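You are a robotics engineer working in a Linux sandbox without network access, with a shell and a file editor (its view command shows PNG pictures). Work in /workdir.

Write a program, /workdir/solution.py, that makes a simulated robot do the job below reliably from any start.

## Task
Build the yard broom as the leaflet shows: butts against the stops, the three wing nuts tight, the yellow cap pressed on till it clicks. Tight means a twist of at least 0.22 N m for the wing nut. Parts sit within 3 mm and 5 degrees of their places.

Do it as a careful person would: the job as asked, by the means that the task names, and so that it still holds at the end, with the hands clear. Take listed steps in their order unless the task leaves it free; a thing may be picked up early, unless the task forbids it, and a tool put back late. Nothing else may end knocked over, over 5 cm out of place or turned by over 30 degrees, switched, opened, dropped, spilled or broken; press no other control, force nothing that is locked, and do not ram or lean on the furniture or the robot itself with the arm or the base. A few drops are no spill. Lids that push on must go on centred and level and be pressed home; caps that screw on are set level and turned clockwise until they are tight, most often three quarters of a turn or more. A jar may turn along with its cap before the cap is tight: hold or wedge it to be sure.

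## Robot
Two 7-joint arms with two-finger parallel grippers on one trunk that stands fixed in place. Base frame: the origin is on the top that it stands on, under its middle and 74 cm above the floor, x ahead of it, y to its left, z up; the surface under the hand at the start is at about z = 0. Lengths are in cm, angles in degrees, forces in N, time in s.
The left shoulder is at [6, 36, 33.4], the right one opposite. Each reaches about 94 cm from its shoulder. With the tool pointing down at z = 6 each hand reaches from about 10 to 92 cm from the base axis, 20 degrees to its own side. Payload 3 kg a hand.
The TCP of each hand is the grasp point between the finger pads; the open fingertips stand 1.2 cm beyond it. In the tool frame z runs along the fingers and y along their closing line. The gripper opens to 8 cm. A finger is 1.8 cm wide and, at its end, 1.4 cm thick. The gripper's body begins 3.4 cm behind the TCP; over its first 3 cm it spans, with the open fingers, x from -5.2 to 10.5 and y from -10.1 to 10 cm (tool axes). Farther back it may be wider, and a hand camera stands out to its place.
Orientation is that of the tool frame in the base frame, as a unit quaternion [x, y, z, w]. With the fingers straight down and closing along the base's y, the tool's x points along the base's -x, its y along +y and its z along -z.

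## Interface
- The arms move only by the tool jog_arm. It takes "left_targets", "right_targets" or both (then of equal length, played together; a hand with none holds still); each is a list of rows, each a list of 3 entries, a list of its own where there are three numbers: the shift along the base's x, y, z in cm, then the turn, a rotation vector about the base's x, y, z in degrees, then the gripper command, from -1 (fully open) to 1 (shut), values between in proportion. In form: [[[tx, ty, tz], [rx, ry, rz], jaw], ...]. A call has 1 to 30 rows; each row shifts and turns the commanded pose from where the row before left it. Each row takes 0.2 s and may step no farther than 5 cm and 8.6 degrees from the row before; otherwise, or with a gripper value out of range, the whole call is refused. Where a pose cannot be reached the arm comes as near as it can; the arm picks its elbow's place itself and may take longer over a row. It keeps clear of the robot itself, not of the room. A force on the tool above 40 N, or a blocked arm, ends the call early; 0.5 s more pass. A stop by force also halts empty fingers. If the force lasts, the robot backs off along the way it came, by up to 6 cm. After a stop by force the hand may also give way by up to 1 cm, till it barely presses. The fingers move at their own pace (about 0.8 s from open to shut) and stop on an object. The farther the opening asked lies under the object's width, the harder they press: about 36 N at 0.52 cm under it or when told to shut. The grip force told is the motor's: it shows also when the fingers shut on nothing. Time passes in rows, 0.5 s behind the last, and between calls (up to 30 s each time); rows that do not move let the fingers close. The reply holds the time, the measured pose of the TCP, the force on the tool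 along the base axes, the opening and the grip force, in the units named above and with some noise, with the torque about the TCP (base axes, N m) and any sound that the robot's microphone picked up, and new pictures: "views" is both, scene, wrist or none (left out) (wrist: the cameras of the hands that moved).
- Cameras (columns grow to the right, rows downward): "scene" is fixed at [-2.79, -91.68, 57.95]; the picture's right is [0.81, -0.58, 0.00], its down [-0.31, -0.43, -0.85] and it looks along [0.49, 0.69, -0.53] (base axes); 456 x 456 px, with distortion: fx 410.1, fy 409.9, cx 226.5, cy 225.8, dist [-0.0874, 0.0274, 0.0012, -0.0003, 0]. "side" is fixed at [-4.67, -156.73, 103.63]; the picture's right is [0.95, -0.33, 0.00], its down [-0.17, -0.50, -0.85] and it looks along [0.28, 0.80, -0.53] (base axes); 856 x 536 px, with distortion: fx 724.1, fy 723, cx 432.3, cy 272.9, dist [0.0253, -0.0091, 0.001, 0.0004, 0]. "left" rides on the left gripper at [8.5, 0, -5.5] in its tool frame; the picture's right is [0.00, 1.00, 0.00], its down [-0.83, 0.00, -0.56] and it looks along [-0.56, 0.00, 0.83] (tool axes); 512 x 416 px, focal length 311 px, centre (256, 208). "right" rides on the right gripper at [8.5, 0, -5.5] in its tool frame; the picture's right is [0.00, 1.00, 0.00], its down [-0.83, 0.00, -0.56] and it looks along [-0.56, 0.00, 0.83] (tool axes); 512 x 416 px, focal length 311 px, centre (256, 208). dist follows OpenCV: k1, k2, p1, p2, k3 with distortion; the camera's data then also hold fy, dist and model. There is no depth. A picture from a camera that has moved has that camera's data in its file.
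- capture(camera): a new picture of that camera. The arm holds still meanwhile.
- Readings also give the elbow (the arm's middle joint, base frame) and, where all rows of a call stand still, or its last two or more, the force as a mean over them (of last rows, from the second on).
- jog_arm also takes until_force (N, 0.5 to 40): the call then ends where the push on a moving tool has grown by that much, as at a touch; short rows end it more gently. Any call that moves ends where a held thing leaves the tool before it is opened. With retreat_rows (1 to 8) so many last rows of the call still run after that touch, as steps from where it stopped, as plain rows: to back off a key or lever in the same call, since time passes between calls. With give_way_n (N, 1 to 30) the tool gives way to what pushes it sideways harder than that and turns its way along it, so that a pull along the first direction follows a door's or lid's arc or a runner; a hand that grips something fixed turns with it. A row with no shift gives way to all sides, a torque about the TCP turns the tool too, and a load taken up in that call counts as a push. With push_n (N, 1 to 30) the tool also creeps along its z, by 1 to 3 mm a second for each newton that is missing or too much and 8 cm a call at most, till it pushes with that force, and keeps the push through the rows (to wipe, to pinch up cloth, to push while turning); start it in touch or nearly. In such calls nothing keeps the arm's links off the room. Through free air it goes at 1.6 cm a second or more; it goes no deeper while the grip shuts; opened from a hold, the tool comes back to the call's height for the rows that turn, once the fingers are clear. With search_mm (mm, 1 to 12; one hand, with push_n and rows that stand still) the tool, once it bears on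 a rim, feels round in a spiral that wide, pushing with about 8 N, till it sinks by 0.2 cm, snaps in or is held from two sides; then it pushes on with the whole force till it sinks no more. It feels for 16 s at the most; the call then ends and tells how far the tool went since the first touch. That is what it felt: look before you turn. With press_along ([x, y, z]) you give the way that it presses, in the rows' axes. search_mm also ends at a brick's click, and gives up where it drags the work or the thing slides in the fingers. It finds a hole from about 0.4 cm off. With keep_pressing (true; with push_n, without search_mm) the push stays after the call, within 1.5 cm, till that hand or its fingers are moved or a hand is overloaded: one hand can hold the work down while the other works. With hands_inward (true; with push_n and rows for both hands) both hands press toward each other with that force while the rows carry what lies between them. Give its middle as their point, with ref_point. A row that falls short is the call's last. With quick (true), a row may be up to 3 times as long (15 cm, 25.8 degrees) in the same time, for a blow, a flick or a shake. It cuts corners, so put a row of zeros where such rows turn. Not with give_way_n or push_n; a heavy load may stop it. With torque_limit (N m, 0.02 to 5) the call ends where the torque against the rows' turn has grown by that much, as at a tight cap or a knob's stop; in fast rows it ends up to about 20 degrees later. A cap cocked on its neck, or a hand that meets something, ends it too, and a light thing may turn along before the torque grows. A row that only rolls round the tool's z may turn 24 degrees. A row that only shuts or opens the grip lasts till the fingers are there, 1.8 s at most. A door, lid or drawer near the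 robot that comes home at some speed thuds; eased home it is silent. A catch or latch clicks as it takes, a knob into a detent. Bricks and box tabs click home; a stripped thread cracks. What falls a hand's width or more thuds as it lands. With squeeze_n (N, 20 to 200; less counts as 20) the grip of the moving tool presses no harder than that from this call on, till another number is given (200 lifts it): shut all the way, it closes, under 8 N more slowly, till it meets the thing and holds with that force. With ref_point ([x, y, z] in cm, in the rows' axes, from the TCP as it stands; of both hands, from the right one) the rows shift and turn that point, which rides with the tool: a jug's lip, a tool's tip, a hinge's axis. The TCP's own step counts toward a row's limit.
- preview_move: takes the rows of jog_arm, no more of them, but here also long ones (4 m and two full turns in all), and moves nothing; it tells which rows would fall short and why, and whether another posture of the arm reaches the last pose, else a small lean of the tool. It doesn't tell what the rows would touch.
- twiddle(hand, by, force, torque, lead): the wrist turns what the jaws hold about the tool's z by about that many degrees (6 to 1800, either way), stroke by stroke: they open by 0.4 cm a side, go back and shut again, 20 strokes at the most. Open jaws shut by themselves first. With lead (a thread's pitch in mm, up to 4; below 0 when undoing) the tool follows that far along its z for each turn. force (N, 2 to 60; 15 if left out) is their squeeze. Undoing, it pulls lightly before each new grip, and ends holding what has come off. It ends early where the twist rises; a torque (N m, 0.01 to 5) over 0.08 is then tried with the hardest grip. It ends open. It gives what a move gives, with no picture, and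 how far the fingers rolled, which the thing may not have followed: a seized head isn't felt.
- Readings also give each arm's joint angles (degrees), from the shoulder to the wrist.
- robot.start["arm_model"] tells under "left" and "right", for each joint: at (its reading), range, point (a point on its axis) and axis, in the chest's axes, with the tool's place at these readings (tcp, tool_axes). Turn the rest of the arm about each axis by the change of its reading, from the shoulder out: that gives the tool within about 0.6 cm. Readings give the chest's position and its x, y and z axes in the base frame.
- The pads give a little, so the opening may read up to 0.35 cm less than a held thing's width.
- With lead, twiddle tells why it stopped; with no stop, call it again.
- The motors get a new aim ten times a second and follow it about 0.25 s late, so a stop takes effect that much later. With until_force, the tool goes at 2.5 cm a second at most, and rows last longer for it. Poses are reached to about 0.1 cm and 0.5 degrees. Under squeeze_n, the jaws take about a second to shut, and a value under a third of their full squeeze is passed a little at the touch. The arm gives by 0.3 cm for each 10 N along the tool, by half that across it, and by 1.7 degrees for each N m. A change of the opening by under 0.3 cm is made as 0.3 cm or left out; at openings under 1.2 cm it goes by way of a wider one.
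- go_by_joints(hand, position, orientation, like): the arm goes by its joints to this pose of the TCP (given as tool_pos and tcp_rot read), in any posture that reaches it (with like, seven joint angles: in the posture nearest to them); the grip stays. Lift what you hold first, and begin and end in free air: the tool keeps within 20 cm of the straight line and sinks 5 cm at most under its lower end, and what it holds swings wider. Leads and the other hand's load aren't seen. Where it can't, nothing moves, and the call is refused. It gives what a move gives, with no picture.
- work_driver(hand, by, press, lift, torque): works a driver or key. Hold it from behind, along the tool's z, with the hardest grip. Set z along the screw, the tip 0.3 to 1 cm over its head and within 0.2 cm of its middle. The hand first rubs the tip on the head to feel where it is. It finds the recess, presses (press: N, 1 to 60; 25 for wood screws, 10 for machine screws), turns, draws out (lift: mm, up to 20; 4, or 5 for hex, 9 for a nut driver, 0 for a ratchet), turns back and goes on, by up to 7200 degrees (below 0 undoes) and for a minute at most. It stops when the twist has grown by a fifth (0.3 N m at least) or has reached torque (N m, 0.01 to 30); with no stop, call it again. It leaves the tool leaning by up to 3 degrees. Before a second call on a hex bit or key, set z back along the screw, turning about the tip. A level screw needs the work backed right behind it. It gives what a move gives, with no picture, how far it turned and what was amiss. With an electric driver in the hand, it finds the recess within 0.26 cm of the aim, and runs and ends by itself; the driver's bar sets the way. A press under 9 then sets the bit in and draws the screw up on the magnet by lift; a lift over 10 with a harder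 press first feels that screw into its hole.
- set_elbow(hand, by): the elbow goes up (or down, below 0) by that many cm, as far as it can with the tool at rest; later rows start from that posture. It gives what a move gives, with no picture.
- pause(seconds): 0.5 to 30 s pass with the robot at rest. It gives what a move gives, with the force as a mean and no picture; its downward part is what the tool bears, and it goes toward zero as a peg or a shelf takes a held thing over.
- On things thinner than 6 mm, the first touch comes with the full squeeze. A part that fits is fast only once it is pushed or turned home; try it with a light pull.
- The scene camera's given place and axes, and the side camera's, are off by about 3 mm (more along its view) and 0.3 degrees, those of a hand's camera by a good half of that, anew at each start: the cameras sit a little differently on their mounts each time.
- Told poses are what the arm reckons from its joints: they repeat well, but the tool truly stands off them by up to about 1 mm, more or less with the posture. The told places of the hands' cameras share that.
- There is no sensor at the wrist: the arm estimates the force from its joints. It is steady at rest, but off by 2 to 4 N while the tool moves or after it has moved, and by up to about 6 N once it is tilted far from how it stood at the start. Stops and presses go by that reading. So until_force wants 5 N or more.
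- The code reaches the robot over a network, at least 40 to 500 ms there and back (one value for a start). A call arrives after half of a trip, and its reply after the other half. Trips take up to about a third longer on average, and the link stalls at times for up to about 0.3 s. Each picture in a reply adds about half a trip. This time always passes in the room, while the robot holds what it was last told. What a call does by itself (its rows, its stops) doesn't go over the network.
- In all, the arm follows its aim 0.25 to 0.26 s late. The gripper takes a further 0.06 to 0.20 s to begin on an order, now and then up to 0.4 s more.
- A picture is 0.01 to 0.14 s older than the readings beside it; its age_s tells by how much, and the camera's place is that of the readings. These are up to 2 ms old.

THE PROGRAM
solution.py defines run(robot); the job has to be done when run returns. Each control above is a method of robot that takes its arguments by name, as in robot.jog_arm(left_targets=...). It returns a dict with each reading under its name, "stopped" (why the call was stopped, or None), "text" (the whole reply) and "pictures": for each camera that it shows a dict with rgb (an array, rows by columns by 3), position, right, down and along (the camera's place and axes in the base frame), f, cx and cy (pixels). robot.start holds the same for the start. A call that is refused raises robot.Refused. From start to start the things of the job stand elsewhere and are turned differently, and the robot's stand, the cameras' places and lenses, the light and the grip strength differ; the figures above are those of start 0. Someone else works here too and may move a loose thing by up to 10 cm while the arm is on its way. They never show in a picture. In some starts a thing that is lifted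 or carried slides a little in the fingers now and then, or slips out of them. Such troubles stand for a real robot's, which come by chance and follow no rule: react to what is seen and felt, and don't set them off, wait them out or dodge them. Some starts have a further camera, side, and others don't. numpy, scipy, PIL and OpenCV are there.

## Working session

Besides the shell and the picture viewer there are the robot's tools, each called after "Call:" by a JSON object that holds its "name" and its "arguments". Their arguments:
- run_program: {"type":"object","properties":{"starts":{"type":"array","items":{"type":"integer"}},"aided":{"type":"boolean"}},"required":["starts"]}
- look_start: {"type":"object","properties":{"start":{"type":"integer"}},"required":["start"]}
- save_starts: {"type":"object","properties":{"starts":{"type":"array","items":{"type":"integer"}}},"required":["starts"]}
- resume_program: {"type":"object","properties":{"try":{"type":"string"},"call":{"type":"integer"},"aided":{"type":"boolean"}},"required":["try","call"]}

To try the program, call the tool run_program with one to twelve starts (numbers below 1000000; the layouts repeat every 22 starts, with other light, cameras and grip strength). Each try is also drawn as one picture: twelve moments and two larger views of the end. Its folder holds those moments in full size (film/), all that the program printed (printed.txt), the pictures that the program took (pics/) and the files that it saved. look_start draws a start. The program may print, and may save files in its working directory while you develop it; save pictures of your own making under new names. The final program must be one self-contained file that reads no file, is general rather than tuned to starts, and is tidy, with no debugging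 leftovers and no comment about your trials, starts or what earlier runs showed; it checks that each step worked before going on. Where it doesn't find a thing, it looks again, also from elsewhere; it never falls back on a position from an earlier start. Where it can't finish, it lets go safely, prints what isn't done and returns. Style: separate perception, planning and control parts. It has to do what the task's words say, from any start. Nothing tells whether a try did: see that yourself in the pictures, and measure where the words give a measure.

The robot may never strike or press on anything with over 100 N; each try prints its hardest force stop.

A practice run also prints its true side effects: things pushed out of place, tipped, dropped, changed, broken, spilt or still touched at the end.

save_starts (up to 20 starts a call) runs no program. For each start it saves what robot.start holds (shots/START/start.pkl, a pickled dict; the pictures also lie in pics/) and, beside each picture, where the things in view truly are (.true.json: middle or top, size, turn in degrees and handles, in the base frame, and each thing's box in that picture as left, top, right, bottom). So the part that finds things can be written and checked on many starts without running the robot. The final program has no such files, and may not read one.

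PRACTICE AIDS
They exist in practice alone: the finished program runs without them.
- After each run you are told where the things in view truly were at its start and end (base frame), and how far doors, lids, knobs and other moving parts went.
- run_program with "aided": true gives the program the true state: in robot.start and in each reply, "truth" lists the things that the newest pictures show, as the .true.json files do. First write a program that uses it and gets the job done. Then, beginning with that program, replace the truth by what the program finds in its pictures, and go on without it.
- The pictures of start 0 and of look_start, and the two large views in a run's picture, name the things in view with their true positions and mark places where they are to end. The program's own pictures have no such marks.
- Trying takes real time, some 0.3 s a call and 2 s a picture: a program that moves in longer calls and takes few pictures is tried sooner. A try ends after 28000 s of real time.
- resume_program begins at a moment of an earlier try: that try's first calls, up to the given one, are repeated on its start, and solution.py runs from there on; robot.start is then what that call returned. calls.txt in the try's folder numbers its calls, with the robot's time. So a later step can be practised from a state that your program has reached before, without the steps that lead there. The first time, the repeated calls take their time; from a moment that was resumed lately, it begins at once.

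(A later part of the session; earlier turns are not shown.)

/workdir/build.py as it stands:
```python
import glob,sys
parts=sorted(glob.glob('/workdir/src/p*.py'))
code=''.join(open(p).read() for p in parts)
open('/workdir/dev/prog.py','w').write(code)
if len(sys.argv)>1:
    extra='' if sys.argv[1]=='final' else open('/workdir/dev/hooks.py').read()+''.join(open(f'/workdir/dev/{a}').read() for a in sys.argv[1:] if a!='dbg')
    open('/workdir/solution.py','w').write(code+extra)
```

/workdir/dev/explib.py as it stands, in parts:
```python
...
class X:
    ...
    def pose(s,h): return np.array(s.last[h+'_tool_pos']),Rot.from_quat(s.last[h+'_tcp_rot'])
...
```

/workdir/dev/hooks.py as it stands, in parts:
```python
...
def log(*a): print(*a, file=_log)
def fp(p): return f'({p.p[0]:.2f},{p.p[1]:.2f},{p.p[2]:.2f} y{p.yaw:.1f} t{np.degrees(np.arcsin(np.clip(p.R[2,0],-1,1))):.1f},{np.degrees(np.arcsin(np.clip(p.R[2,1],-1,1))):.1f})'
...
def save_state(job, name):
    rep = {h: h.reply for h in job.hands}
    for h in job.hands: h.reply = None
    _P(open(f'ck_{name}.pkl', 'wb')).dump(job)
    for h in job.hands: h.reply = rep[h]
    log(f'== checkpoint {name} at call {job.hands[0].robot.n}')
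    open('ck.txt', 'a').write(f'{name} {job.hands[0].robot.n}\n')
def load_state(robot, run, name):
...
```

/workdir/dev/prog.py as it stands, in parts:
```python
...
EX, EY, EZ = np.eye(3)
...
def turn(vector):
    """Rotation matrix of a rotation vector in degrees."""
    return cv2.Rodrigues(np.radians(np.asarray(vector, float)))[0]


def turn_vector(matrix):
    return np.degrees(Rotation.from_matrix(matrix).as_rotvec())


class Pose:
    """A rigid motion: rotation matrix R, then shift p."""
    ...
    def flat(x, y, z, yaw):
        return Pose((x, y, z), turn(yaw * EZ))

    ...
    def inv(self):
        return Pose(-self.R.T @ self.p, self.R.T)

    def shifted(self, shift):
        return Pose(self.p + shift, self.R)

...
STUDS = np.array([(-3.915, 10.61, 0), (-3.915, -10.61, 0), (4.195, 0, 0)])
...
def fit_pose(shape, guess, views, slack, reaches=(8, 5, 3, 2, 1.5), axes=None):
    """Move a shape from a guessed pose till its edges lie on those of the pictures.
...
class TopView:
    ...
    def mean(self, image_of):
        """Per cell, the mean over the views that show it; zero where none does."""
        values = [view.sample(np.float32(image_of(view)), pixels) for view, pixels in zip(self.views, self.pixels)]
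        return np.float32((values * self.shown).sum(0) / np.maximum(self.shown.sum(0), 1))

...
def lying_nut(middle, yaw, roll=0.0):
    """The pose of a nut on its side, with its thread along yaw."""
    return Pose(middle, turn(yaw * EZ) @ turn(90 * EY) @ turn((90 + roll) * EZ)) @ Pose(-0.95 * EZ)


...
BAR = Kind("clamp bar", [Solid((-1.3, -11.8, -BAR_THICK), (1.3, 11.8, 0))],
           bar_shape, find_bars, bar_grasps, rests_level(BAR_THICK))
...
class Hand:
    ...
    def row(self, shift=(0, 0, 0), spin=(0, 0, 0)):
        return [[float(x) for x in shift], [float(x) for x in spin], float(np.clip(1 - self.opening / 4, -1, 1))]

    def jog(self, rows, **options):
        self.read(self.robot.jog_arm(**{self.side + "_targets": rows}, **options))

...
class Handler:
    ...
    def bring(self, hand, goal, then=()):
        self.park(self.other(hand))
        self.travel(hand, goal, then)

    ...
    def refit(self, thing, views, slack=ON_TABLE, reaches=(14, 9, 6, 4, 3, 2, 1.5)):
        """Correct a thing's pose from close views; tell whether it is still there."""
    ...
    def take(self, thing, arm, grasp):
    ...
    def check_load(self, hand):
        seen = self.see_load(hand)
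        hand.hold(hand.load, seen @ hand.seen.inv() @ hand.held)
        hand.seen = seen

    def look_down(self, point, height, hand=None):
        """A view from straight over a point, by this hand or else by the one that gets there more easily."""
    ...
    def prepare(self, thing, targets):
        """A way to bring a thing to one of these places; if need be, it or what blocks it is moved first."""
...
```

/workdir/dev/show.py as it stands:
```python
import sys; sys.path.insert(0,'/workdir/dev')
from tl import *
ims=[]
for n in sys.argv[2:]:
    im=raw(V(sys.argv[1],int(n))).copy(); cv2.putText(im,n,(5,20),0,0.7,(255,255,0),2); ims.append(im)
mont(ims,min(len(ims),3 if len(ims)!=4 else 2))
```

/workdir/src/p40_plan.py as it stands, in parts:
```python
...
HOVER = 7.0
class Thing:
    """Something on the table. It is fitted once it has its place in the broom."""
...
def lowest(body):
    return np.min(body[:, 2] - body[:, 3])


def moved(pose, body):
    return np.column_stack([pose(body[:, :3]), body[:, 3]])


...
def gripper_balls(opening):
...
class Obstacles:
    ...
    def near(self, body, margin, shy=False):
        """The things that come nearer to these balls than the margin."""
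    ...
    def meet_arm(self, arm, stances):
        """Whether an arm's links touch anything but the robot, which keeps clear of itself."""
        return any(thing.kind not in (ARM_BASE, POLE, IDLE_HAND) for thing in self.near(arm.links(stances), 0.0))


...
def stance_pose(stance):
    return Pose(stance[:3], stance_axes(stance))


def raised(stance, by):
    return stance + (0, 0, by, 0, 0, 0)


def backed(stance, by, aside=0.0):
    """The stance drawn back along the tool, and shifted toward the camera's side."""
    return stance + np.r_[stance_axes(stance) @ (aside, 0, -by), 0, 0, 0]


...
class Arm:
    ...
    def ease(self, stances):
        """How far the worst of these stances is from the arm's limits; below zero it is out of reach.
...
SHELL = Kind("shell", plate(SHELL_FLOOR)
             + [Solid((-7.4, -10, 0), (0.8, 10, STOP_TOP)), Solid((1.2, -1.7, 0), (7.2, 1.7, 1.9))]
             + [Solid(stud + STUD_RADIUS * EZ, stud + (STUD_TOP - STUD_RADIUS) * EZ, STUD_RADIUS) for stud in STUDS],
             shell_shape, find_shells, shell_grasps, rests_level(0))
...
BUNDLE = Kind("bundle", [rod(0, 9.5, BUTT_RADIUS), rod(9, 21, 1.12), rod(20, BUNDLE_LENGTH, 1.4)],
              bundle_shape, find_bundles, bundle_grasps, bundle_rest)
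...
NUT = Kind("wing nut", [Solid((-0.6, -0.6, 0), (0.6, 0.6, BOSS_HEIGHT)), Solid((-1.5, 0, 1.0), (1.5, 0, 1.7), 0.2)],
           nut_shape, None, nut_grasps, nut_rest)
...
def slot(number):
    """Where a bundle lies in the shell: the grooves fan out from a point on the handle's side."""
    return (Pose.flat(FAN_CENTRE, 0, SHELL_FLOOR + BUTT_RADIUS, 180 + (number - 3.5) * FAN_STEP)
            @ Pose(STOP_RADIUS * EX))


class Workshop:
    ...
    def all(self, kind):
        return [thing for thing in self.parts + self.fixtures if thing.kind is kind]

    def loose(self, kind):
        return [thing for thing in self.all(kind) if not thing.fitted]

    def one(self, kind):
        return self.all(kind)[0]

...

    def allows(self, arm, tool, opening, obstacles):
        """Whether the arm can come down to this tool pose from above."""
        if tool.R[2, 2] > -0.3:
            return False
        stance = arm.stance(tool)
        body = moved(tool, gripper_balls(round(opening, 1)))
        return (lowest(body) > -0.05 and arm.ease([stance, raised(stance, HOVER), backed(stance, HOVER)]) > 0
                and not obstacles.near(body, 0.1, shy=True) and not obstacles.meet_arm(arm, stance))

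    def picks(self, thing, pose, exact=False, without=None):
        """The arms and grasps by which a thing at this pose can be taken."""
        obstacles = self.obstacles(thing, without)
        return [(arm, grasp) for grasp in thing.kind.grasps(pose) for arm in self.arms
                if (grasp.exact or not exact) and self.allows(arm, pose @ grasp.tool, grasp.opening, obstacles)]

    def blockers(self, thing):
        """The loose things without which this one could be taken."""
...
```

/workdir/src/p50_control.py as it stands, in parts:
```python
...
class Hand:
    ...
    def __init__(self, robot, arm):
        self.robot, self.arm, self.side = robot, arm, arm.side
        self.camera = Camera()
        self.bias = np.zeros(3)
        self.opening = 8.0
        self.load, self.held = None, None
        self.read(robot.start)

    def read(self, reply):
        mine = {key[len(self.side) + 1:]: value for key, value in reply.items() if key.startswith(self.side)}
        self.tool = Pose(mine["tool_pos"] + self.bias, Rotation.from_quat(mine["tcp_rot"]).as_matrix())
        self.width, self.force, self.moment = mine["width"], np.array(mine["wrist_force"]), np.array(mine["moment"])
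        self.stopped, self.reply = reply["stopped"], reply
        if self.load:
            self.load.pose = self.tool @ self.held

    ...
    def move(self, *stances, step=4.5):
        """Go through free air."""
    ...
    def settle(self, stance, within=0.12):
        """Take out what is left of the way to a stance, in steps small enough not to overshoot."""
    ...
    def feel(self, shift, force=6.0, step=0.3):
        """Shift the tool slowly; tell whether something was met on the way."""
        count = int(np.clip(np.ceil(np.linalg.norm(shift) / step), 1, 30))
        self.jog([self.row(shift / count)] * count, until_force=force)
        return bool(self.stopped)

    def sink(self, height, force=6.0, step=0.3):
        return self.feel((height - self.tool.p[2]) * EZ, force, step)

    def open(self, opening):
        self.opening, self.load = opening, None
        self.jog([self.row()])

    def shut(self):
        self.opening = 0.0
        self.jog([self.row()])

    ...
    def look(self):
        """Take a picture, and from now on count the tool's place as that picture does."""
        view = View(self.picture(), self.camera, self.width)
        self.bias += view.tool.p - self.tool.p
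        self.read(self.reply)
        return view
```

```bash
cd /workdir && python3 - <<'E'
import re
p='src/p40_plan.py'; s=open(p).read()
s=s.replace('''    def picks(self, thing, pose, exact=False, without=None):
        """The arms and grasps by which a thing at this pose can be taken."""
        obstacles = self.obstacles(thing, without)
        return [(arm, grasp) for grasp in thing.kind.grasps(pose) for arm in self.arms
                if (grasp.exact or not exact) and self.allows(arm, pose @ grasp.tool, grasp.opening, obstacles)]
''','''    def picks(self, thing, pose, exact=False, without=None):
        """The arms and grasps by which a thing at this pose can be taken."""
        obstacles = self.obstacles(thing, without)
        grasps = [grasp._replace(peek=grasp.peek * exact) for grasp in thing.kind.grasps(pose) if grasp.exact or not exact]
        return [(arm, grasp) for grasp in grasps for arm in self.arms
                if self.allows(arm, pose @ grasp.tool, grasp.opening, obstacles, grasp.peek)]
''')
s=s.replace('''    def allows(self, arm, tool, opening, obstacles):
        """Whether the arm can come down to this tool pose from above."""
        if tool.R[2, 2] > -0.3:
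            return False
        stance = arm.stance(tool)
        body = moved(tool, gripper_balls(round(opening, 1)))
        return (lowest(body) > -0.05 and arm.ease([stance, raised(stance, HOVER), backed(stance, HOVER)]) > 0
                and not obstacles.near(body, 0.1, shy=True) and not obstacles.meet_arm(arm, stance))
''','''    def allows(self, arm, tool, opening, obstacles, peek=0.0):
        """Whether the arm can come down to this tool pose from above."""
        if tool.R[2, 2] > -0.3:
            return False
        stance, hand = arm.stance(tool), gripper_balls(round(opening, 1))
        body, above = moved(tool, hand), [raised(stance, HOVER), backed(stance, HOVER), backed(stance, HOVER, peek)]
        return (lowest(body) > -0.05 and arm.ease([stance, *above]) > 0
                and not obstacles.near(body, 0.1, shy=True) and not obstacles.meet_arm(arm, stance)
                and not any(obstacles.near(moved(stance_pose(up), hand), 0.9, shy=True) for up in above))
''')
open(p,'w').write(s)
p='src/p50_control.py'; s=open(p).read()
s=s.replace("self.load, self.held = None, None","self.load, self.held, self.seen = None, None, None")
open(p,'w').write(s)
E
cat > dev/e3.py <<'E'
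def seats(job,hand):
    w=job.shop; sh=w.one(SHELL)
    v=job.look_down(sh.pose((-2.5,0,0)),22,hand); job.refit(sh,[v])
    for x in sorted([b for b in w.all(BUNDLE) if b.fitted],key=lambda b:b.k):
        x.pose=sh.pose@slot(x.k); f=fit_pose(bundle_shape,x.pose,[v],(0.5,0.3,0.05,0,0.2,1),(9,6,4,3,2,1.5))
        log('SEAT',x.k,fp((sh.pose@slot(x.k)).inv()@f.pose),round(f.share,2))
def lay(job,b,k,gap=0.5):
    w=job.shop; sh=w.one(SHELL)
    way=job.prepare(b,[sh.pose@slot(k).shifted(1.8*EZ)]); hand=job.take(b,way.arm,way.grasp)
    def at(g): return hand.arm.stance(sh.pose@slot(k)@Pose((g,0,0.95),turn(-3*EY))@hand.held.inv())
    job.bring(hand,raised(at(gap),5))
    job.check_load(hand)
    hand.move(raised(at(gap),1.5)); hand.settle(raised(at(gap),1.5))
    log('touch',hand.sink(at(gap)[2],6,0.5))
    hand.open(hand.width+0.9); b.pose=sh.pose@slot(k); b.fitted=True; b.k=k
    hand.move(raised(hand.stance,5))
    seats(job,hand)
def run(robot):
    job=load_state(robot,'014_start2','b1'); w=job.shop; sh=w.one(SHELL)
    try:
        w.parts+=[Thing(NUT,lying_nut((50.8,17,1.5),90)),Thing(NUT,Pose.flat(50.2,25.1,0.8,0))]
        lay(job,w.loose(BUNDLE)[0],0); save_state(job,'b0')
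        arm,g=w.picks(sh,sh.pose)[0]; hand=job.hand(arm); hand.opening=g.opening
        goal=arm.stance(sh.pose@g.tool); job.bring(hand,raised(goal,HOVER),[goal]); job.refit(sh,[hand.look()])
        goal=arm.stance(sh.pose@g.tool); hand.move(raised(goal,3)); hand.settle(raised(goal,3)); hand.sink(goal[2]); hand.shut()
        hand.feel(-1.0*sh.pose.R[:,0],15,0.2); hand.open(g.opening); sh.pose=sh.pose@Pose(-1.0*EX); hand.move(raised(hand.stance,HOVER))
        seats(job,hand); save_state(job,'butts')
    except Exception: traceback.print_exc(file=_log); traceback.print_exc()
E
python3 build.py e3.py
```

```text
(no output)
```

Call:
{"name": "resume_program", "arguments": {"try": "014_start2", "call": 238}}

```text
start 2: the program ran to its end; ended at 366 s after 46 calls; force stops 0; side effects: none; picture: runs/015_start2/film.png
truly, at the start (base frame, cm): grooved broom shell middle [31.6, 27.9, 2.4], turned -100.0 degrees; broom bundle middle [15.1, -12.5, 1.2], turned -68.0 degrees; broom bundle middle [26.8, -21.0, 1.2], turned -90.0 degrees; broom bundle middle [31.6, -21.0, 1.2], turned -90.0 degrees; broom bundle middle [36.4, -21.0, 1.2], turned -90.0 degrees; broom bundle middle [41.2, -21.0, 1.2], turned -90.0 degrees; broom bundle middle [46.0, -21.0, 1.2], turned -90.0 degrees; broom bundle middle [50.7, -21.6, 1.2], turned -91.0 degrees; broom bundle middle [60.5, -16.3, 1.2], turned -85.0 degrees; broom handle middle [28.5, 13.3, 1.2], turned 179.0 degrees; handle grip middle [69.3, -12.2, 5.5], turned 17.0 degrees; clamp bar middle [55.8, 28.2, 2.2], turned 2.0 degrees; broom head cover middle [62.8, 56.3, 1.1], turned 98.0 degrees; washer middle [49.8, 39.6, 1.8], turned 92.0 degrees; washer middle [50.0, 34.6, 1.8], turned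 92.0 degrees; washer middle [50.1, 29.6, 1.8], turned 92.0 degrees
truly, at the end (base frame, cm): grooved broom shell middle [35.2, 21.5, 2.4], turned 91.0 degrees; broom bundle middle [25.3, 4.2, 1.5], turned -103.0 degrees; broom bundle middle [34.0, 3.6, 1.5], turned -91.0 degrees; broom bundle middle [36.9, 3.7, 1.5], turned -87.0 degrees; broom bundle middle [39.8, 3.8, 1.5], turned -83.0 degrees; broom bundle middle [42.6, 4.1, 1.5], turned -80.0 degrees; broom bundle middle [45.5, 4.5, 1.5], turned -76.0 degrees; broom bundle middle [31.1, 3.7, 1.5], turned -116.0 degrees; broom bundle middle [28.4, 3.9, 1.5], turned -98.0 degrees; broom handle middle [23.7, 56.9, 1.2], turned -150.0 degrees; handle grip middle [74.0, -21.0, 5.5], turned 17.0 degrees; clamp bar middle [55.8, 28.2, 2.2], turned 2.0 degrees; broom head cover middle [62.8, 56.3, 1.1], turned 98.0 degrees; washer middle [49.8, 39.6, 1.8], turned 92.0 degrees; washer middle [50.0, 34.6, 1.8], turned 92.0 degrees; washer middle [50.1, 29.6, 1.8], turned 92.0 degrees
```

```bash
cd /workdir && cat runs/015_start2/log.txt | cut -c1-200; ls runs/015_start2
```

```text
stow bundle left [ 14.72 -11.17   1.78 -67.21   1.     0.02] [ 23.17 -21.18   2.08 -47.21  -0.     0.  ] (12.30,-9.44,1.48 y-47.2 t0.0,0.0)
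  #240 312.9 L10 [ 14.5  -11.22   8.76] [-66.7   1.2  -0.2] F[-2.1  1.4 -0.4] Mz-0.07 w3.35 e-13   
  #241 313.9 L1 [ 14.53 -11.2    8.76] [-66.7   1.2  -0.2] F[-2.3  1.4 -0.3] Mz-0.09 w3.35 e-13 {'views': 'wrist'}  
refit bundle (8.53,3.57,0.90 y-67.2 t1.0,0.0) -> (8.68,3.37,0.90 y-67.2 t1.0,0.0) 0.75 80
  #242 314.9 L2 [ 14.74 -11.36   4.84] [-67.6   0.8   0.1] F[-2.   1.7 -0.4] Mz-0.1 w3.35 e-13   
  #243 316.8 L7 [ 14.77 -11.5    1.75] [-67.6   0.8   0.1] F[-1.3  0.5 -1. ] Mz0.25 w3.35 e-13 {'until_force': 8.0}  
  #244 318.0 L1 [ 14.76 -11.5    1.75] [-67.6   0.8   0.1] F[-1.3  0.3 -0.9] Mz0.26 w2.0 e-13   
width 2.0 expected 2.1
  #245 318.7 L1 [ 14.76 -11.5    1.75] [-67.6   0.8   0.1] F[-1.5  0.3 -0.9] Mz0.23 w2.0 e-13 {'views': 'wrist'}  
in hand bundle [-0.28  0.    0.03] [-0.   -0.17  0.06] 0.4 48
  #246 319.9 L3 [ 14.79 -11.42   8.76] [-67.   1.  -0.] F[-1.4  0.1 -0.6] Mz-0.05 w2.0 e-12   
  #248 321.7 L6 [ 23.08 -21.35   9.03] [-47.2   0.2   0.1] F[-0.4 -1.1 -2. ] Mz0.01 w2.0 e-14   
  #249 322.5 L1 [ 23.08 -21.33   9.02] [-47.2   0.2   0.1] F[-0.3 -0.7 -2.3] Mz0.02 w2.0 e-14 {'views': 'wrist'}  
in hand bundle [-0.32  0.01  0.04] [-0.   -0.19  0.13] 0.44 48
  #250 323.5 L2 [ 23.1  -21.27   3.59] [-47.2  -0.2  -0.2] F[ 0.   1.8 -1.1] Mz-0.05 w2.0 e-14   
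  #251 325.2 L6 [ 23.09 -21.26   2.1 ] [-47.2  -0.2  -0.2] F[ 0.   1.  -0.8] Mz0.1 w2.0 e-15 {'until_force': 6.0}  
  #252 326.2 L1 [ 23.09 -21.26   2.1 ] [-47.2  -0.2  -0.2] F[ 0.1  1.  -0.6] Mz0.1 w3.4 e-15   
  #253 327.1 L2 [ 23.14 -21.24   9.05] [-47.2  -0.1  -0.2] F[-0.5 -0.3 -1.6] Mz0.17 w3.4 e-14   
  #254 327.9 L1 [ 23.14 -21.26   9.02] [-47.2  -0.2  -0.2] F[-0.6  0.1 -1.4] Mz0.15 w3.4 e-14 {'views': 'wrist'}  
refit bundle (12.35,-9.42,0.90 y-47.3 t1.0,0.0) -> (12.28,-9.29,0.90 y-47.2 t1.0,0.0) 0.81 78
  #256 329.6 L5 [ 15.48 -12.88   8.59] [-47.2   1.1   0.1] F[ 0.7  0.6 -1.3] Mz0.0 w3.4 e-14   
  #257 330.3 L1 [ 15.49 -12.89   8.59] [-47.2   1.    0.1] F[ 0.8  0.6 -1.2] Mz-0.01 w3.4 e-14 {'views': 'wrist'}  
refit bundle (12.28,-9.29,0.90 y-47.2 t1.0,0.0) -> (12.20,-9.26,0.90 y-47.5 t1.0,0.0) 0.7 108
  #258 331.7 L4 [ 22.83 -21.11   4.9 ] [-47.6   1.2   0.3] F[ 0.4  0.6 -0.9] Mz0.0 w3.4 e-14   
  #259 333.6 L7 [ 22.86 -21.2    1.66] [-47.6   1.3   0.2] F[1.5 0.1 0.6] Mz0.06 w3.4 e-15 {'until_force': 8.0}  
  #260 334.6 L1 [ 22.86 -21.2    1.64] [-47.6   1.2   0.3] F[1.6 0.1 0.6] Mz0.06 w2.0 e-15   
width 2.0 expected 2.1
  #261 335.3 L1 [ 22.86 -21.2    1.64] [-47.6   1.2   0.3] F[1.7 0.2 0.7] Mz0.05 w2.0 e-15 {'views': 'wrist'}  
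in hand bundle [ 0.1  -0.02  0.  ] [ 0.01 -0.04 -0.19] 0.67 48
  #262 336.5 L3 [ 22.91 -21.05   8.8 ] [-47.5   0.7  -0.2] F[-0.8  0.5 -2.3] Mz-0.03 w2.0 e-14   
  #264 339.2 L10 [25.08  6.18  8.73] [-98.    3.    0.1] F[-0.3  1.8 -2.3] Mz-0.14 w2.0 e-4   
  #265 339.9 L1 [25.09  6.17  8.73] [-98.    3.    0.1] F[-0.4  1.8 -2.4] Mz-0.16 w2.0 e-4 {'views': 'wrist'}  
in hand bundle [-0.05 -0.01 -0.17] [ 0.    0.7  -0.04] 0.69 48
  #266 340.9 L1 [25.3   6.46  5.09] [-97.9   3.7  -0.1] F[-0.6  0.1 -0.9] Mz-0.05 w2.0 e-8   
  #267 342.4 L3 [25.21  6.45  3.64] [-97.9   3.8  -0.1] F[-0.7  0.4  1.1] Mz0.14 w2.0 e-10 {'until_force': 6} stopped in row 3 (left hand): the force on the tool changed by as much as was asked; the c
touch True
  #268 343.4 L1 [25.21  6.45  3.67] [-98.    3.7   0. ] F[-0.5  0.6  2. ] Mz0.14 w2.89 e-10   
  #269 344.4 L2 [25.19  6.4   8.66] [-97.9   3.7  -0.1] F[ 0.6  1.5 -1.2] Mz-0.08 w2.89 e-5   
  #271 346.6 L8 [38.46 14.89 13.95] [-57.7 -19.8  -0. ] F[-1.6  0.9 -0.8] Mz-0.27 w2.89 e-12   
  #272 347.4 L1 [38.45 14.88 13.94] [-57.7 -19.8  -0. ] F[-1.4  0.9 -0.9] Mz-0.27 w2.89 e-12 {'views': 'wrist'}  
refit shell (35.29,22.53,0.04 y90.3 t0.0,0.0) -> (35.42,22.56,0.04 y91.0 t0.0,0.0) 0.81 207
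SEAT 0 (0.04,-0.03,-0.00 y0.4 t-0.0,0.0) 0.82
SEAT 1 (0.04,-0.08,-0.00 y1.1 t-0.0,0.0) 0.85
SEAT 2 (0.03,-0.09,-0.01 y0.2 t-0.0,0.0) 0.89
SEAT 3 (0.09,0.02,0.00 y-0.8 t0.0,0.0) 0.82
SEAT 4 (0.18,0.10,0.01 y-0.9 t0.0,0.0) 0.82
SEAT 5 (0.30,-0.10,0.00 y0.2 t0.0,-0.0) 0.84
SEAT 6 (0.41,-0.01,0.00 y-0.6 t-0.0,-0.0) 0.82
SEAT 7 (0.51,-0.00,-0.00 y-1.0 t-0.0,-0.0) 0.83
== checkpoint b0 at call 272
  #274 352.6 L21 [35.21 24.73  8.99] [90.9 -0.   0. ] F[-1.   0.7 -0.5] Mz-0.08 w5.0 e-21   
  #275 353.3 L1 [35.21 24.73  9.  ] [90.8 -0.   0. ] F[-0.9  0.6 -0.4] Mz-0.07 w5.0 e-21 {'views': 'wrist'}  
refit shell (35.42,22.56,0.04 y91.0 t0.0,0.0) -> (35.33,22.52,0.03 y91.0 t0.0,0.0) 0.87 145
  #276 354.2 L1 [35.2  24.71  4.92] [90.8 -0.   0. ] F[ 0.7 -0.2 -2.1] Mz-0.25 w5.0 e-22   
  #277 356.7 L10 [35.24 24.82  1.96] [90.8 -0.   0. ] F[ 0.3  0.1 -0.3] Mz0.03 w5.0 e-24 {'until_force': 6.0}  
  #278 358.4 L1 [35.24 24.75  1.98] [90.8 -0.1  0.1] F[-0.2 -0.2  0.1] Mz0.1 w3.4 e-23   
  #279 359.9 L5 [35.23 23.76  1.97] [90.8  0.2 -0. ] F[ 0.6  1.6 -1.1] Mz0.05 w3.4 e-23 {'until_force': 15}  
  #280 360.9 L1 [35.23 23.75  1.96] [90.8  0.2 -0. ] F[ 0.   0.3 -1.3] Mz0.06 w5.0 e-23   
  #281 361.9 L2 [35.24 23.76  8.98] [90.9 -0.2  0.1] F[ 0.3  0.5 -0.7] Mz-0.07 w5.0 e-20   
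  #283 365.1 L13 [41.33 20.14 13.95] [ 10.8 -19.9   0. ] F[-1.4  1.7 -0.4] Mz-0.11 w5.0 e-11   
  #284 365.8 L1 [41.32 20.13 13.95] [ 11.  -19.9   0.1] F[-1.3  1.7 -0.4] Mz-0.12 w5.0 e-11 {'views': 'wrist'}  
refit shell (35.35,21.52,0.03 y91.0 t0.0,0.0) -> (35.37,21.62,0.04 y90.9 t0.0,0.0) 0.84 197
SEAT 0 (0.03,-0.20,0.00 y-0.0 t0.0,0.0) 1.0
SEAT 1 (0.03,-0.13,0.00 y1.0 t-0.0,0.0) 0.72
SEAT 2 (0.01,-0.04,-0.01 y-0.1 t-0.0,-0.0) 0.92
SEAT 3 (0.00,-0.06,-0.01 y0.0 t-0.0,0.0) 0.79
SEAT 4 (0.00,0.09,-0.00 y-0.7 t-0.0,-0.0) 0.74
SEAT 5 (0.00,-0.03,0.00 y-0.4 t-0.0,-0.0) 0.81
SEAT 6 (0.01,-0.03,-0.00 y-0.3 t-0.0,-0.0) 0.85
SEAT 7 (0.01,0.00,0.00 y-0.9 t-0.0,-0.0) 0.92
== checkpoint butts at call 284
calls.txt
ck.txt
ck_b0.pkl
ck_butts.pkl
film
film.png
log.txt
pics
printed.txt
solution.py
v0241.pkl
v0245.pkl
v0249.pkl
v0254.pkl
v0257.pkl
v0261.pkl
v0265.pkl
v0272.pkl
v0275.pkl
v0284.pkl
```

```bash
cd /workdir
cat > dev/e4.py <<'E'
def thread(job,thing,seats,rise,past=1.0):
    w=job.shop; sh=w.one(SHELL)
    way=job.prepare(thing,[sh.pose@s for s in seats]); hand=job.hand(way.arm); seat=sh.pose.inv()@way.target
    log('way',way.arm.side,way.arm.stance(thing.pose@way.grasp.tool),way.arm.stance(way.target@way.grasp.tool))
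    hand.opening=8.0
    goal=way.arm.stance(way.target@way.grasp.tool)
    job.bring(hand,raised(goal,rise+4)); job.refit(sh,[hand.look()])
    job.take(thing,way.arm,way.grasp)
    at=lambda h: hand.arm.stance((sh.pose@seat).shifted(h*EZ)@hand.held.inv())
    job.bring(hand,at(rise+2.0)); job.check_load(hand)
    hand.move(at(rise+0.4)); hand.settle(at(rise+0.4),0.04); log('aim',at(rise+0.4))
    job.check_load(hand); log('aim',at(rise+0.4))
    hand.settle(at(rise+0.4),0.04)
    log('met',hand.sink(at(rise-past)[2],6,0.15))
    job.check_load(hand)
    return hand,seat,at
def run(robot):
    job=load_state(robot,'015_start2','butts'); w=job.shop; sh=w.one(SHELL)
    try:
        bar=w.one(BAR); w.site=sh.pose
        hand,seat,at=thread(job,bar,[Pose.flat(STUDS[0,0],0,2.7,y) for y in (0,180)],2.4)
        log('met',hand.sink(at(0.1)[2],6,0.2))
        hand.open(hand.width+1.0); bar.pose=sh.pose@seat; bar.fitted=True
        hand.move(raised(hand.stance,6)); job.refit(bar,[hand.look()],(0.3,0.3,0.3,1,1,1)); job.refit(sh,[hand.look()])
        save_state(job,'bar')
    except Exception: traceback.print_exc(file=_log); traceback.print_exc()
E
python3 build.py e4.py
```

```text
(no output)
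```

Call:
{"name": "resume_program", "arguments": {"try": "015_start2", "call": 284}}

```text
start 2: the program ran to its end; ended at 406 s after 34 calls; force stops 0; side effects: none; picture: runs/016_start2/film.png
truly, at the start (base frame, cm): grooved broom shell middle [31.6, 27.9, 2.4], turned -100.0 degrees; broom bundle middle [15.1, -12.5, 1.2], turned -68.0 degrees; broom bundle middle [26.8, -21.0, 1.2], turned -90.0 degrees; broom bundle middle [31.6, -21.0, 1.2], turned -90.0 degrees; broom bundle middle [36.4, -21.0, 1.2], turned -90.0 degrees; broom bundle middle [41.2, -21.0, 1.2], turned -90.0 degrees; broom bundle middle [46.0, -21.0, 1.2], turned -90.0 degrees; broom bundle middle [50.7, -21.6, 1.2], turned -91.0 degrees; broom bundle middle [60.5, -16.3, 1.2], turned -85.0 degrees; broom handle middle [28.5, 13.3, 1.2], turned 179.0 degrees; handle grip middle [69.3, -12.2, 5.5], turned 17.0 degrees; clamp bar middle [55.8, 28.2, 2.2], turned 2.0 degrees; broom head cover middle [62.8, 56.3, 1.1], turned 98.0 degrees; washer middle [49.8, 39.6, 1.8], turned 92.0 degrees; washer middle [50.0, 34.6, 1.8], turned 92.0 degrees; washer middle [50.1, 29.6, 1.8], turned 92.0 degrees
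truly, at the end (base frame, cm): grooved broom shell middle [35.2, 21.5, 2.4], turned 91.0 degrees; broom bundle middle [23.2, -21.8, 1.3], turned -47.0 degrees; broom bundle middle [34.0, 3.6, 1.5], turned -152.0 degrees; broom bundle middle [36.9, 3.7, 1.5], turned -148.0 degrees; broom bundle middle [39.8, 3.6, 1.5], turned -15.0 degrees; broom bundle middle [42.6, 4.1, 1.5], turned -35.0 degrees; broom bundle middle [45.5, 4.5, 1.5], turned -96.0 degrees; broom bundle middle [31.2, 3.7, 1.5], turned -48.0 degrees; broom bundle middle [28.4, 3.8, 1.5], turned -20.0 degrees; broom handle middle [23.7, 56.9, 1.2], turned -150.0 degrees; handle grip middle [74.0, -21.0, 5.5], turned 17.0 degrees; clamp bar middle [35.2, 17.6, 2.6], turned -89.0 degrees; broom head cover middle [62.8, 56.3, 1.1], turned 98.0 degrees; washer middle [49.8, 39.6, 1.8], turned 92.0 degrees; washer middle [50.0, 34.6, 1.8], turned 92.0 degrees; washer middle [50.1, 29.6, 1.8], turned 92.0 degrees
```

```bash
cd /workdir && cat runs/016_start2/log.txt | cut -c1-200; ls runs/016_start2 | tr '\n' ' '
```

```text
way left [ 55.82  32.66   3.12 -88.36  -0.     0.  ] [  39.63   17.77    3.54 -179.1    -0.      0.  ]
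  #286 371.6 L26 [39.57 17.5   9.98] [-179.2    0.1    0.5] F[-1.5  0.9  0.1] Mz0.13 w7.99 e-3   
  #287 372.4 L1 [39.56 17.5   9.97] [-179.1    0.     0.5] F[-1.7  0.8  0.3] Mz0.13 w7.99 e-3 {'views': 'wrist'}  
refit shell (35.37,21.62,0.04 y90.9 t0.0,0.0) -> (35.38,21.52,0.03 y91.1 t0.0,0.0) 0.65 232
  #289 376.2 L14 [55.61 34.75 10.1 ] [-88.5   0.4  -0.2] F[-2.4  1.1 -0.6] Mz-0.18 w4.19 e-14   
  #290 377.0 L1 [55.6  34.73 10.1 ] [-88.7   0.4  -0.2] F[-2.4  1.3 -0.6] Mz-0.19 w4.19 e-14 {'views': 'wrist'}  
refit clamp bar (55.94,28.46,2.32 y1.6 t0.0,0.0) -> (55.96,28.39,2.32 y1.6 t0.0,0.0) 0.96 180
  #291 378.0 L2 [55.72 32.49  6.16] [-88.2  -0.3   0. ] F[-0.4 -0.9 -0.6] Mz0.05 w4.19 e-16   
  #292 379.9 L7 [55.72 32.48  3.11] [-88.2  -0.3   0. ] F[ 0.   0.8 -0.1] Mz0.15 w4.19 e-16 {'until_force': 8.0}  
  #293 381.1 L1 [55.72 32.49  3.1 ] [-88.2  -0.3   0. ] F[ 0.2  0.9 -0.1] Mz0.15 w2.54 e-16   
width 2.54 expected 2.6
  #294 382.4 L3 [55.64 32.55 10.11] [-88.2  -0.1   0.1] F[ 0.   0.2 -2.2] Mz-0.05 w2.54 e-14   
  #296 385.9 L14 [39.45 17.67  8.02] [-179.     0.1   -0.2] F[ 0.3 -0.2 -1.9] Mz-0.03 w2.54 e-6   
  #297 386.6 L1 [39.47 17.69  8.02] [-178.9    0.1   -0.2] F[ 0.4 -0.2 -1.9] Mz-0.04 w2.54 e-6 {'views': 'wrist'}  
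in hand clamp bar [-0.08  0.02  0.06] [-0.02  3.45  0.07] 0.85 88
  #298 387.4 L1 [39.57 17.61  6.4 ] [-179.     3.4    0.3] F[-0.8 -0.4 -2.2] Mz0.06 w2.54 e-7   
  #299 388.2 L1 [39.58 17.64  6.36] [-179.     3.6   -0.1] F[-0.5  0.  -1.8] Mz0.14 w2.54 e-7   
  #300 388.9 L1 [39.57 17.71  6.43] [-179.     3.6   -0.1] F[-0.6 -0.8 -1.8] Mz-0.01 w2.54 e-7   
  #301 389.7 L1 [39.56 17.72  6.39] [-179.     3.6   -0.1] F[-0.6 -0.6 -1.8] Mz-0.03 w2.54 e-7   
  #302 390.4 L1 [39.5  17.56  6.41] [-179.     3.6   -0.1] F[-0.7 -0.6 -1.9] Mz-0.02 w2.54 e-7   
  #303 391.2 L1 [39.54 17.72  6.37] [-179.     3.6   -0.1] F[-0.8 -0.6 -2.4] Mz0.11 w2.54 e-7   
  #304 392.0 L1 [39.55 17.55  6.42] [-179.     3.6   -0.1] F[-0.5 -1.3 -2. ] Mz0.06 w2.54 e-7   
aim [  39.68   17.7     6.37 -178.87    3.45   -0.02]
  #305 392.7 L1 [39.55 17.56  6.42] [-179.     3.6   -0.1] F[-0.7 -1.3 -2.1] Mz0.07 w2.54 e-7 {'views': 'wrist'}  
in hand clamp bar [-0.04 -0.02  0.02] [0.02 0.39 0.12] 0.81 85
aim [  39.72   17.69    6.39 -178.74    3.84   -0.01]
  #306 393.5 L1 [39.52 17.64  6.38] [-179.     3.6   -0.1] F[-0.3 -1.4 -2. ] Mz0.02 w2.54 e-7   
  #307 394.3 L1 [39.52 17.64  6.38] [-179.     3.6   -0.1] F[-0.3 -1.3 -2.1] Mz0.02 w2.54 e-7   
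  #308 395.0 L1 [39.65 17.62  6.44] [-178.5    3.6   -0.2] F[-1.1 -1.4 -1.6] Mz-0.09 w2.54 e-7   
  #309 395.8 L1 [39.61 17.62  6.36] [-179.     3.4   -0.3] F[-1.6 -1.1 -1.5] Mz-0.1 w2.54 e-7   
  #310 396.5 L1 [39.59 17.63  6.42] [-178.5    3.8   -0. ] F[-1.5 -1.5 -2.2] Mz-0.06 w2.54 e-7   
  #311 397.3 L1 [39.59 17.63  6.35] [-179.     3.7   -0. ] F[-1.3 -1.3 -2.4] Mz-0.09 w2.54 e-7   
  #312 399.8 L10 [39.57 17.62  5.  ] [-178.9    3.7   -0. ] F[-0.6  0.8 -1.8] Mz0.21 w2.54 e-8 {'until_force': 6}  
met False
  #313 400.6 L1 [39.56 17.61  5.  ] [-179.     3.7   -0. ] F[-0.6  0.9 -1.7] Mz0.23 w2.54 e-8 {'views': 'wrist'}  
in hand clamp bar [-0.   -0.   -0.03] [ 0.   -0.55 -0.06] 0.86 83
  #314 402.6 L7 [39.55 17.67  3.66] [-179.     3.7   -0. ] F[-1.3  0.  -2.7] Mz0.23 w2.54 e-8 {'until_force': 6}  
met False
  #315 403.7 L1 [39.55 17.67  3.63] [-179.     3.7   -0. ] F[-1.4  0.1 -1.2] Mz0.23 w3.54 e-8   
  #316 404.8 L2 [39.57 17.68  9.62] [-179.     3.7   -0. ] F[ 0.3  0.2 -1.9] Mz-0.07 w3.54 e-4   
  #317 405.5 L1 [39.57 17.65  9.64] [-179.     3.7   -0. ] F[ 0.4  0.2 -1.6] Mz-0.1 w3.54 e-4 {'views': 'wrist'}  
refit clamp bar (35.45,17.61,2.73 y-88.9 t0.0,0.0) -> (35.39,17.66,2.66 y-89.1 t0.0,-0.2) 0.93 180
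  #318 406.3 L1 [39.57 17.65  9.64] [-179.     3.7   -0. ] F[ 0.4  0.3 -1.8] Mz-0.11 w3.54 e-4 {'views': 'wrist'}  
refit shell (35.38,21.52,0.03 y91.1 t0.0,0.0) -> (35.31,21.54,0.03 y91.1 t0.0,0.0) 0.7 206
== checkpoint bar at call 318
calls.txt ck.txt ck_bar.pkl film film.png log.txt pics printed.txt solution.py v0287.pkl v0290.pkl v0297.pkl v0305.pkl v0313.pkl v0317.pkl v0318.pkl 
```

```bash
cd /workdir && cat > dev/e5.py <<'E'
def run(robot):
    job=load_state(robot,'016_start2','bar'); w=job.shop; h=job.hands[0]
    rng=np.random.default_rng(0); out=open('res.txt','w',buffering=1)
    def err(goal):
        g=stance_pose(goal); return g.p-h.tool.p, turn_vector(g.R@h.tool.R.T)
    Z=np.zeros(3)
    def plain(s,r): return [h.row(s,r)]
    def still(s,r): return [h.row(s,r)]+[h.row()]*4
    def bob(s,r): return [h.row(s+0.8*EZ,r),h.row(),h.row(-0.4*EZ),h.row(-0.25*EZ),h.row(-0.15*EZ)]
    def dither(s,r):
        pts=[(0.4*(0.7**k)*np.array([np.cos(k*2.3),np.sin(k*2.3),0.6*(-1)**k]),1.5*(0.7**k)*(-1)**k*EZ) for k in range(8)]+[(Z,Z)]
        rows=[];a,b=-s,-r
        for p,q in pts: rows.append(h.row(p-a,q-b)); a,b=p,q
        return rows
    def slow(s,r): return [h.row(s/4,r/4)]*4
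    for base in ([39.6,17.6,9.6,-179,0,0],[50,0,10,-60,0,0]):
        base=np.array(base,float); h.move(base)
        for name,f in (('plain',plain),('still',still),('bob',bob),('dither',dither),('slow',slow)):
            E=[]
            for k in range(5):
                goal=base+np.r_[rng.uniform(-.15,.15,2),0,rng.uniform(-.4,.4),0,0]; e=[]
                for i in range(3):
                    h.jog(f(*err(goal))); s,r=err(goal); e.append((np.hypot(*s[:2]),abs(r[2]),np.hypot(*r[:2])))
                E.append(e)
            E=np.array(E); print(name,'xy',np.sqrt((E[...,0]**2).mean(0)).round(3).tolist(),'yaw',np.sqrt((E[...,1]**2).mean(0)).round(2),'tilt',np.sqrt((E[...,2]**2).mean(0)).round(2),file=out)
E
python3 build.py e5.py
```

```text
(no output)
```

Call:
{"name": "resume_program", "arguments": {"try": "016_start2", "call": 318}}

```text
start 2: the program ran to its end; ended at 638 s after 152 calls; force stops 0; side effects: none; picture: runs/017_start2/film.png
truly, at the start (base frame, cm): grooved broom shell middle [31.6, 27.9, 2.4], turned -100.0 degrees; broom bundle middle [15.1, -12.5, 1.2], turned -68.0 degrees; broom bundle middle [26.8, -21.0, 1.2], turned -90.0 degrees; broom bundle middle [31.6, -21.0, 1.2], turned -90.0 degrees; broom bundle middle [36.4, -21.0, 1.2], turned -90.0 degrees; broom bundle middle [41.2, -21.0, 1.2], turned -90.0 degrees; broom bundle middle [46.0, -21.0, 1.2], turned -90.0 degrees; broom bundle middle [50.7, -21.6, 1.2], turned -91.0 degrees; broom bundle middle [60.5, -16.3, 1.2], turned -85.0 degrees; broom handle middle [28.5, 13.3, 1.2], turned 179.0 degrees; handle grip middle [69.3, -12.2, 5.5], turned 17.0 degrees; clamp bar middle [55.8, 28.2, 2.2], turned 2.0 degrees; broom head cover middle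 [62.8, 56.3, 1.1], turned 98.0 degrees; washer middle [49.8, 39.6, 1.8], turned 92.0 degrees; washer middle [50.0, 34.6, 1.8], turned 92.0 degrees; washer middle [50.1, 29.6, 1.8], turned 92.0 degrees
truly, at the end (base frame, cm): grooved broom shell middle [35.2, 21.5, 2.4], turned 91.0 degrees; broom bundle middle [23.2, -21.8, 1.3], turned -47.0 degrees; broom bundle middle [34.0, 3.6, 1.5], turned -87.0 degrees; broom bundle middle [36.9, 3.7, 1.5], turned -85.0 degrees; broom bundle middle [39.8, 3.8, 1.5], turned -28.0 degrees; broom bundle middle [42.6, 4.1, 1.5], turned -20.0 degrees; broom bundle middle [45.5, 4.5, 1.5], turned -161.0 degrees; broom bundle middle [31.2, 3.7, 1.5], turned -34.0 degrees; broom bundle middle [28.5, 3.8, 1.5], turned -21.0 degrees; broom handle middle [23.7, 56.9, 1.2], turned -150.0 degrees; handle grip middle [74.0, -21.0, 5.5], turned 17.0 degrees; clamp bar middle [35.2, 17.6, 2.6], turned -89.0 degrees; broom head cover middle [62.8, 56.3, 1.1], turned 98.0 degrees; washer middle [49.8, 39.6, 1.8], turned 92.0 degrees; washer middle [50.0, 34.6, 1.8], turned 92.0 degrees; hanging cap middle [50.3, 9.4, 1.4], turned -133.0 degrees
```

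```bash
cd /workdir && cat runs/017_start2/res.txt; python3 dev/show.py 016 287 305 313 317
```

```text
plain xy [0.048, 0.04, 0.042] yaw [0.1  0.16 0.2 ] tilt [0.18 0.26 0.3 ]
still xy [0.057, 0.055, 0.064] yaw [0.15 0.2  0.14] tilt [0.31 0.23 0.19]
bob xy [0.054, 0.034, 0.025] yaw [0.2  0.13 0.16] tilt [0.16 0.26 0.35]
dither xy [0.073, 0.046, 0.049] yaw [0.09 0.15 0.17] tilt [0.17 0.15 0.21]
slow xy [0.072, 0.037, 0.075] yaw [0.24 0.18 0.2 ] tilt [0. 0. 0.]
plain xy [0.075, 0.058, 0.068] yaw [0.13 0.18 0.17] tilt [0.23 0.3  0.36]
still xy [0.064, 0.057, 0.071] yaw [0.1  0.22 0.1 ] tilt [0. 0. 0.]
bob xy [0.047, 0.059, 0.046] yaw [0.3  0.19 0.17] tilt [0.05 0.18 0.05]
dither xy [0.058, 0.062, 0.036] yaw [0.17 0.18 0.23] tilt [0.15 0.16 0.14]
slow xy [0.054, 0.051, 0.067] yaw [0.21 0.19 0.22] tilt [0.21 0.28 0.3 ]
```

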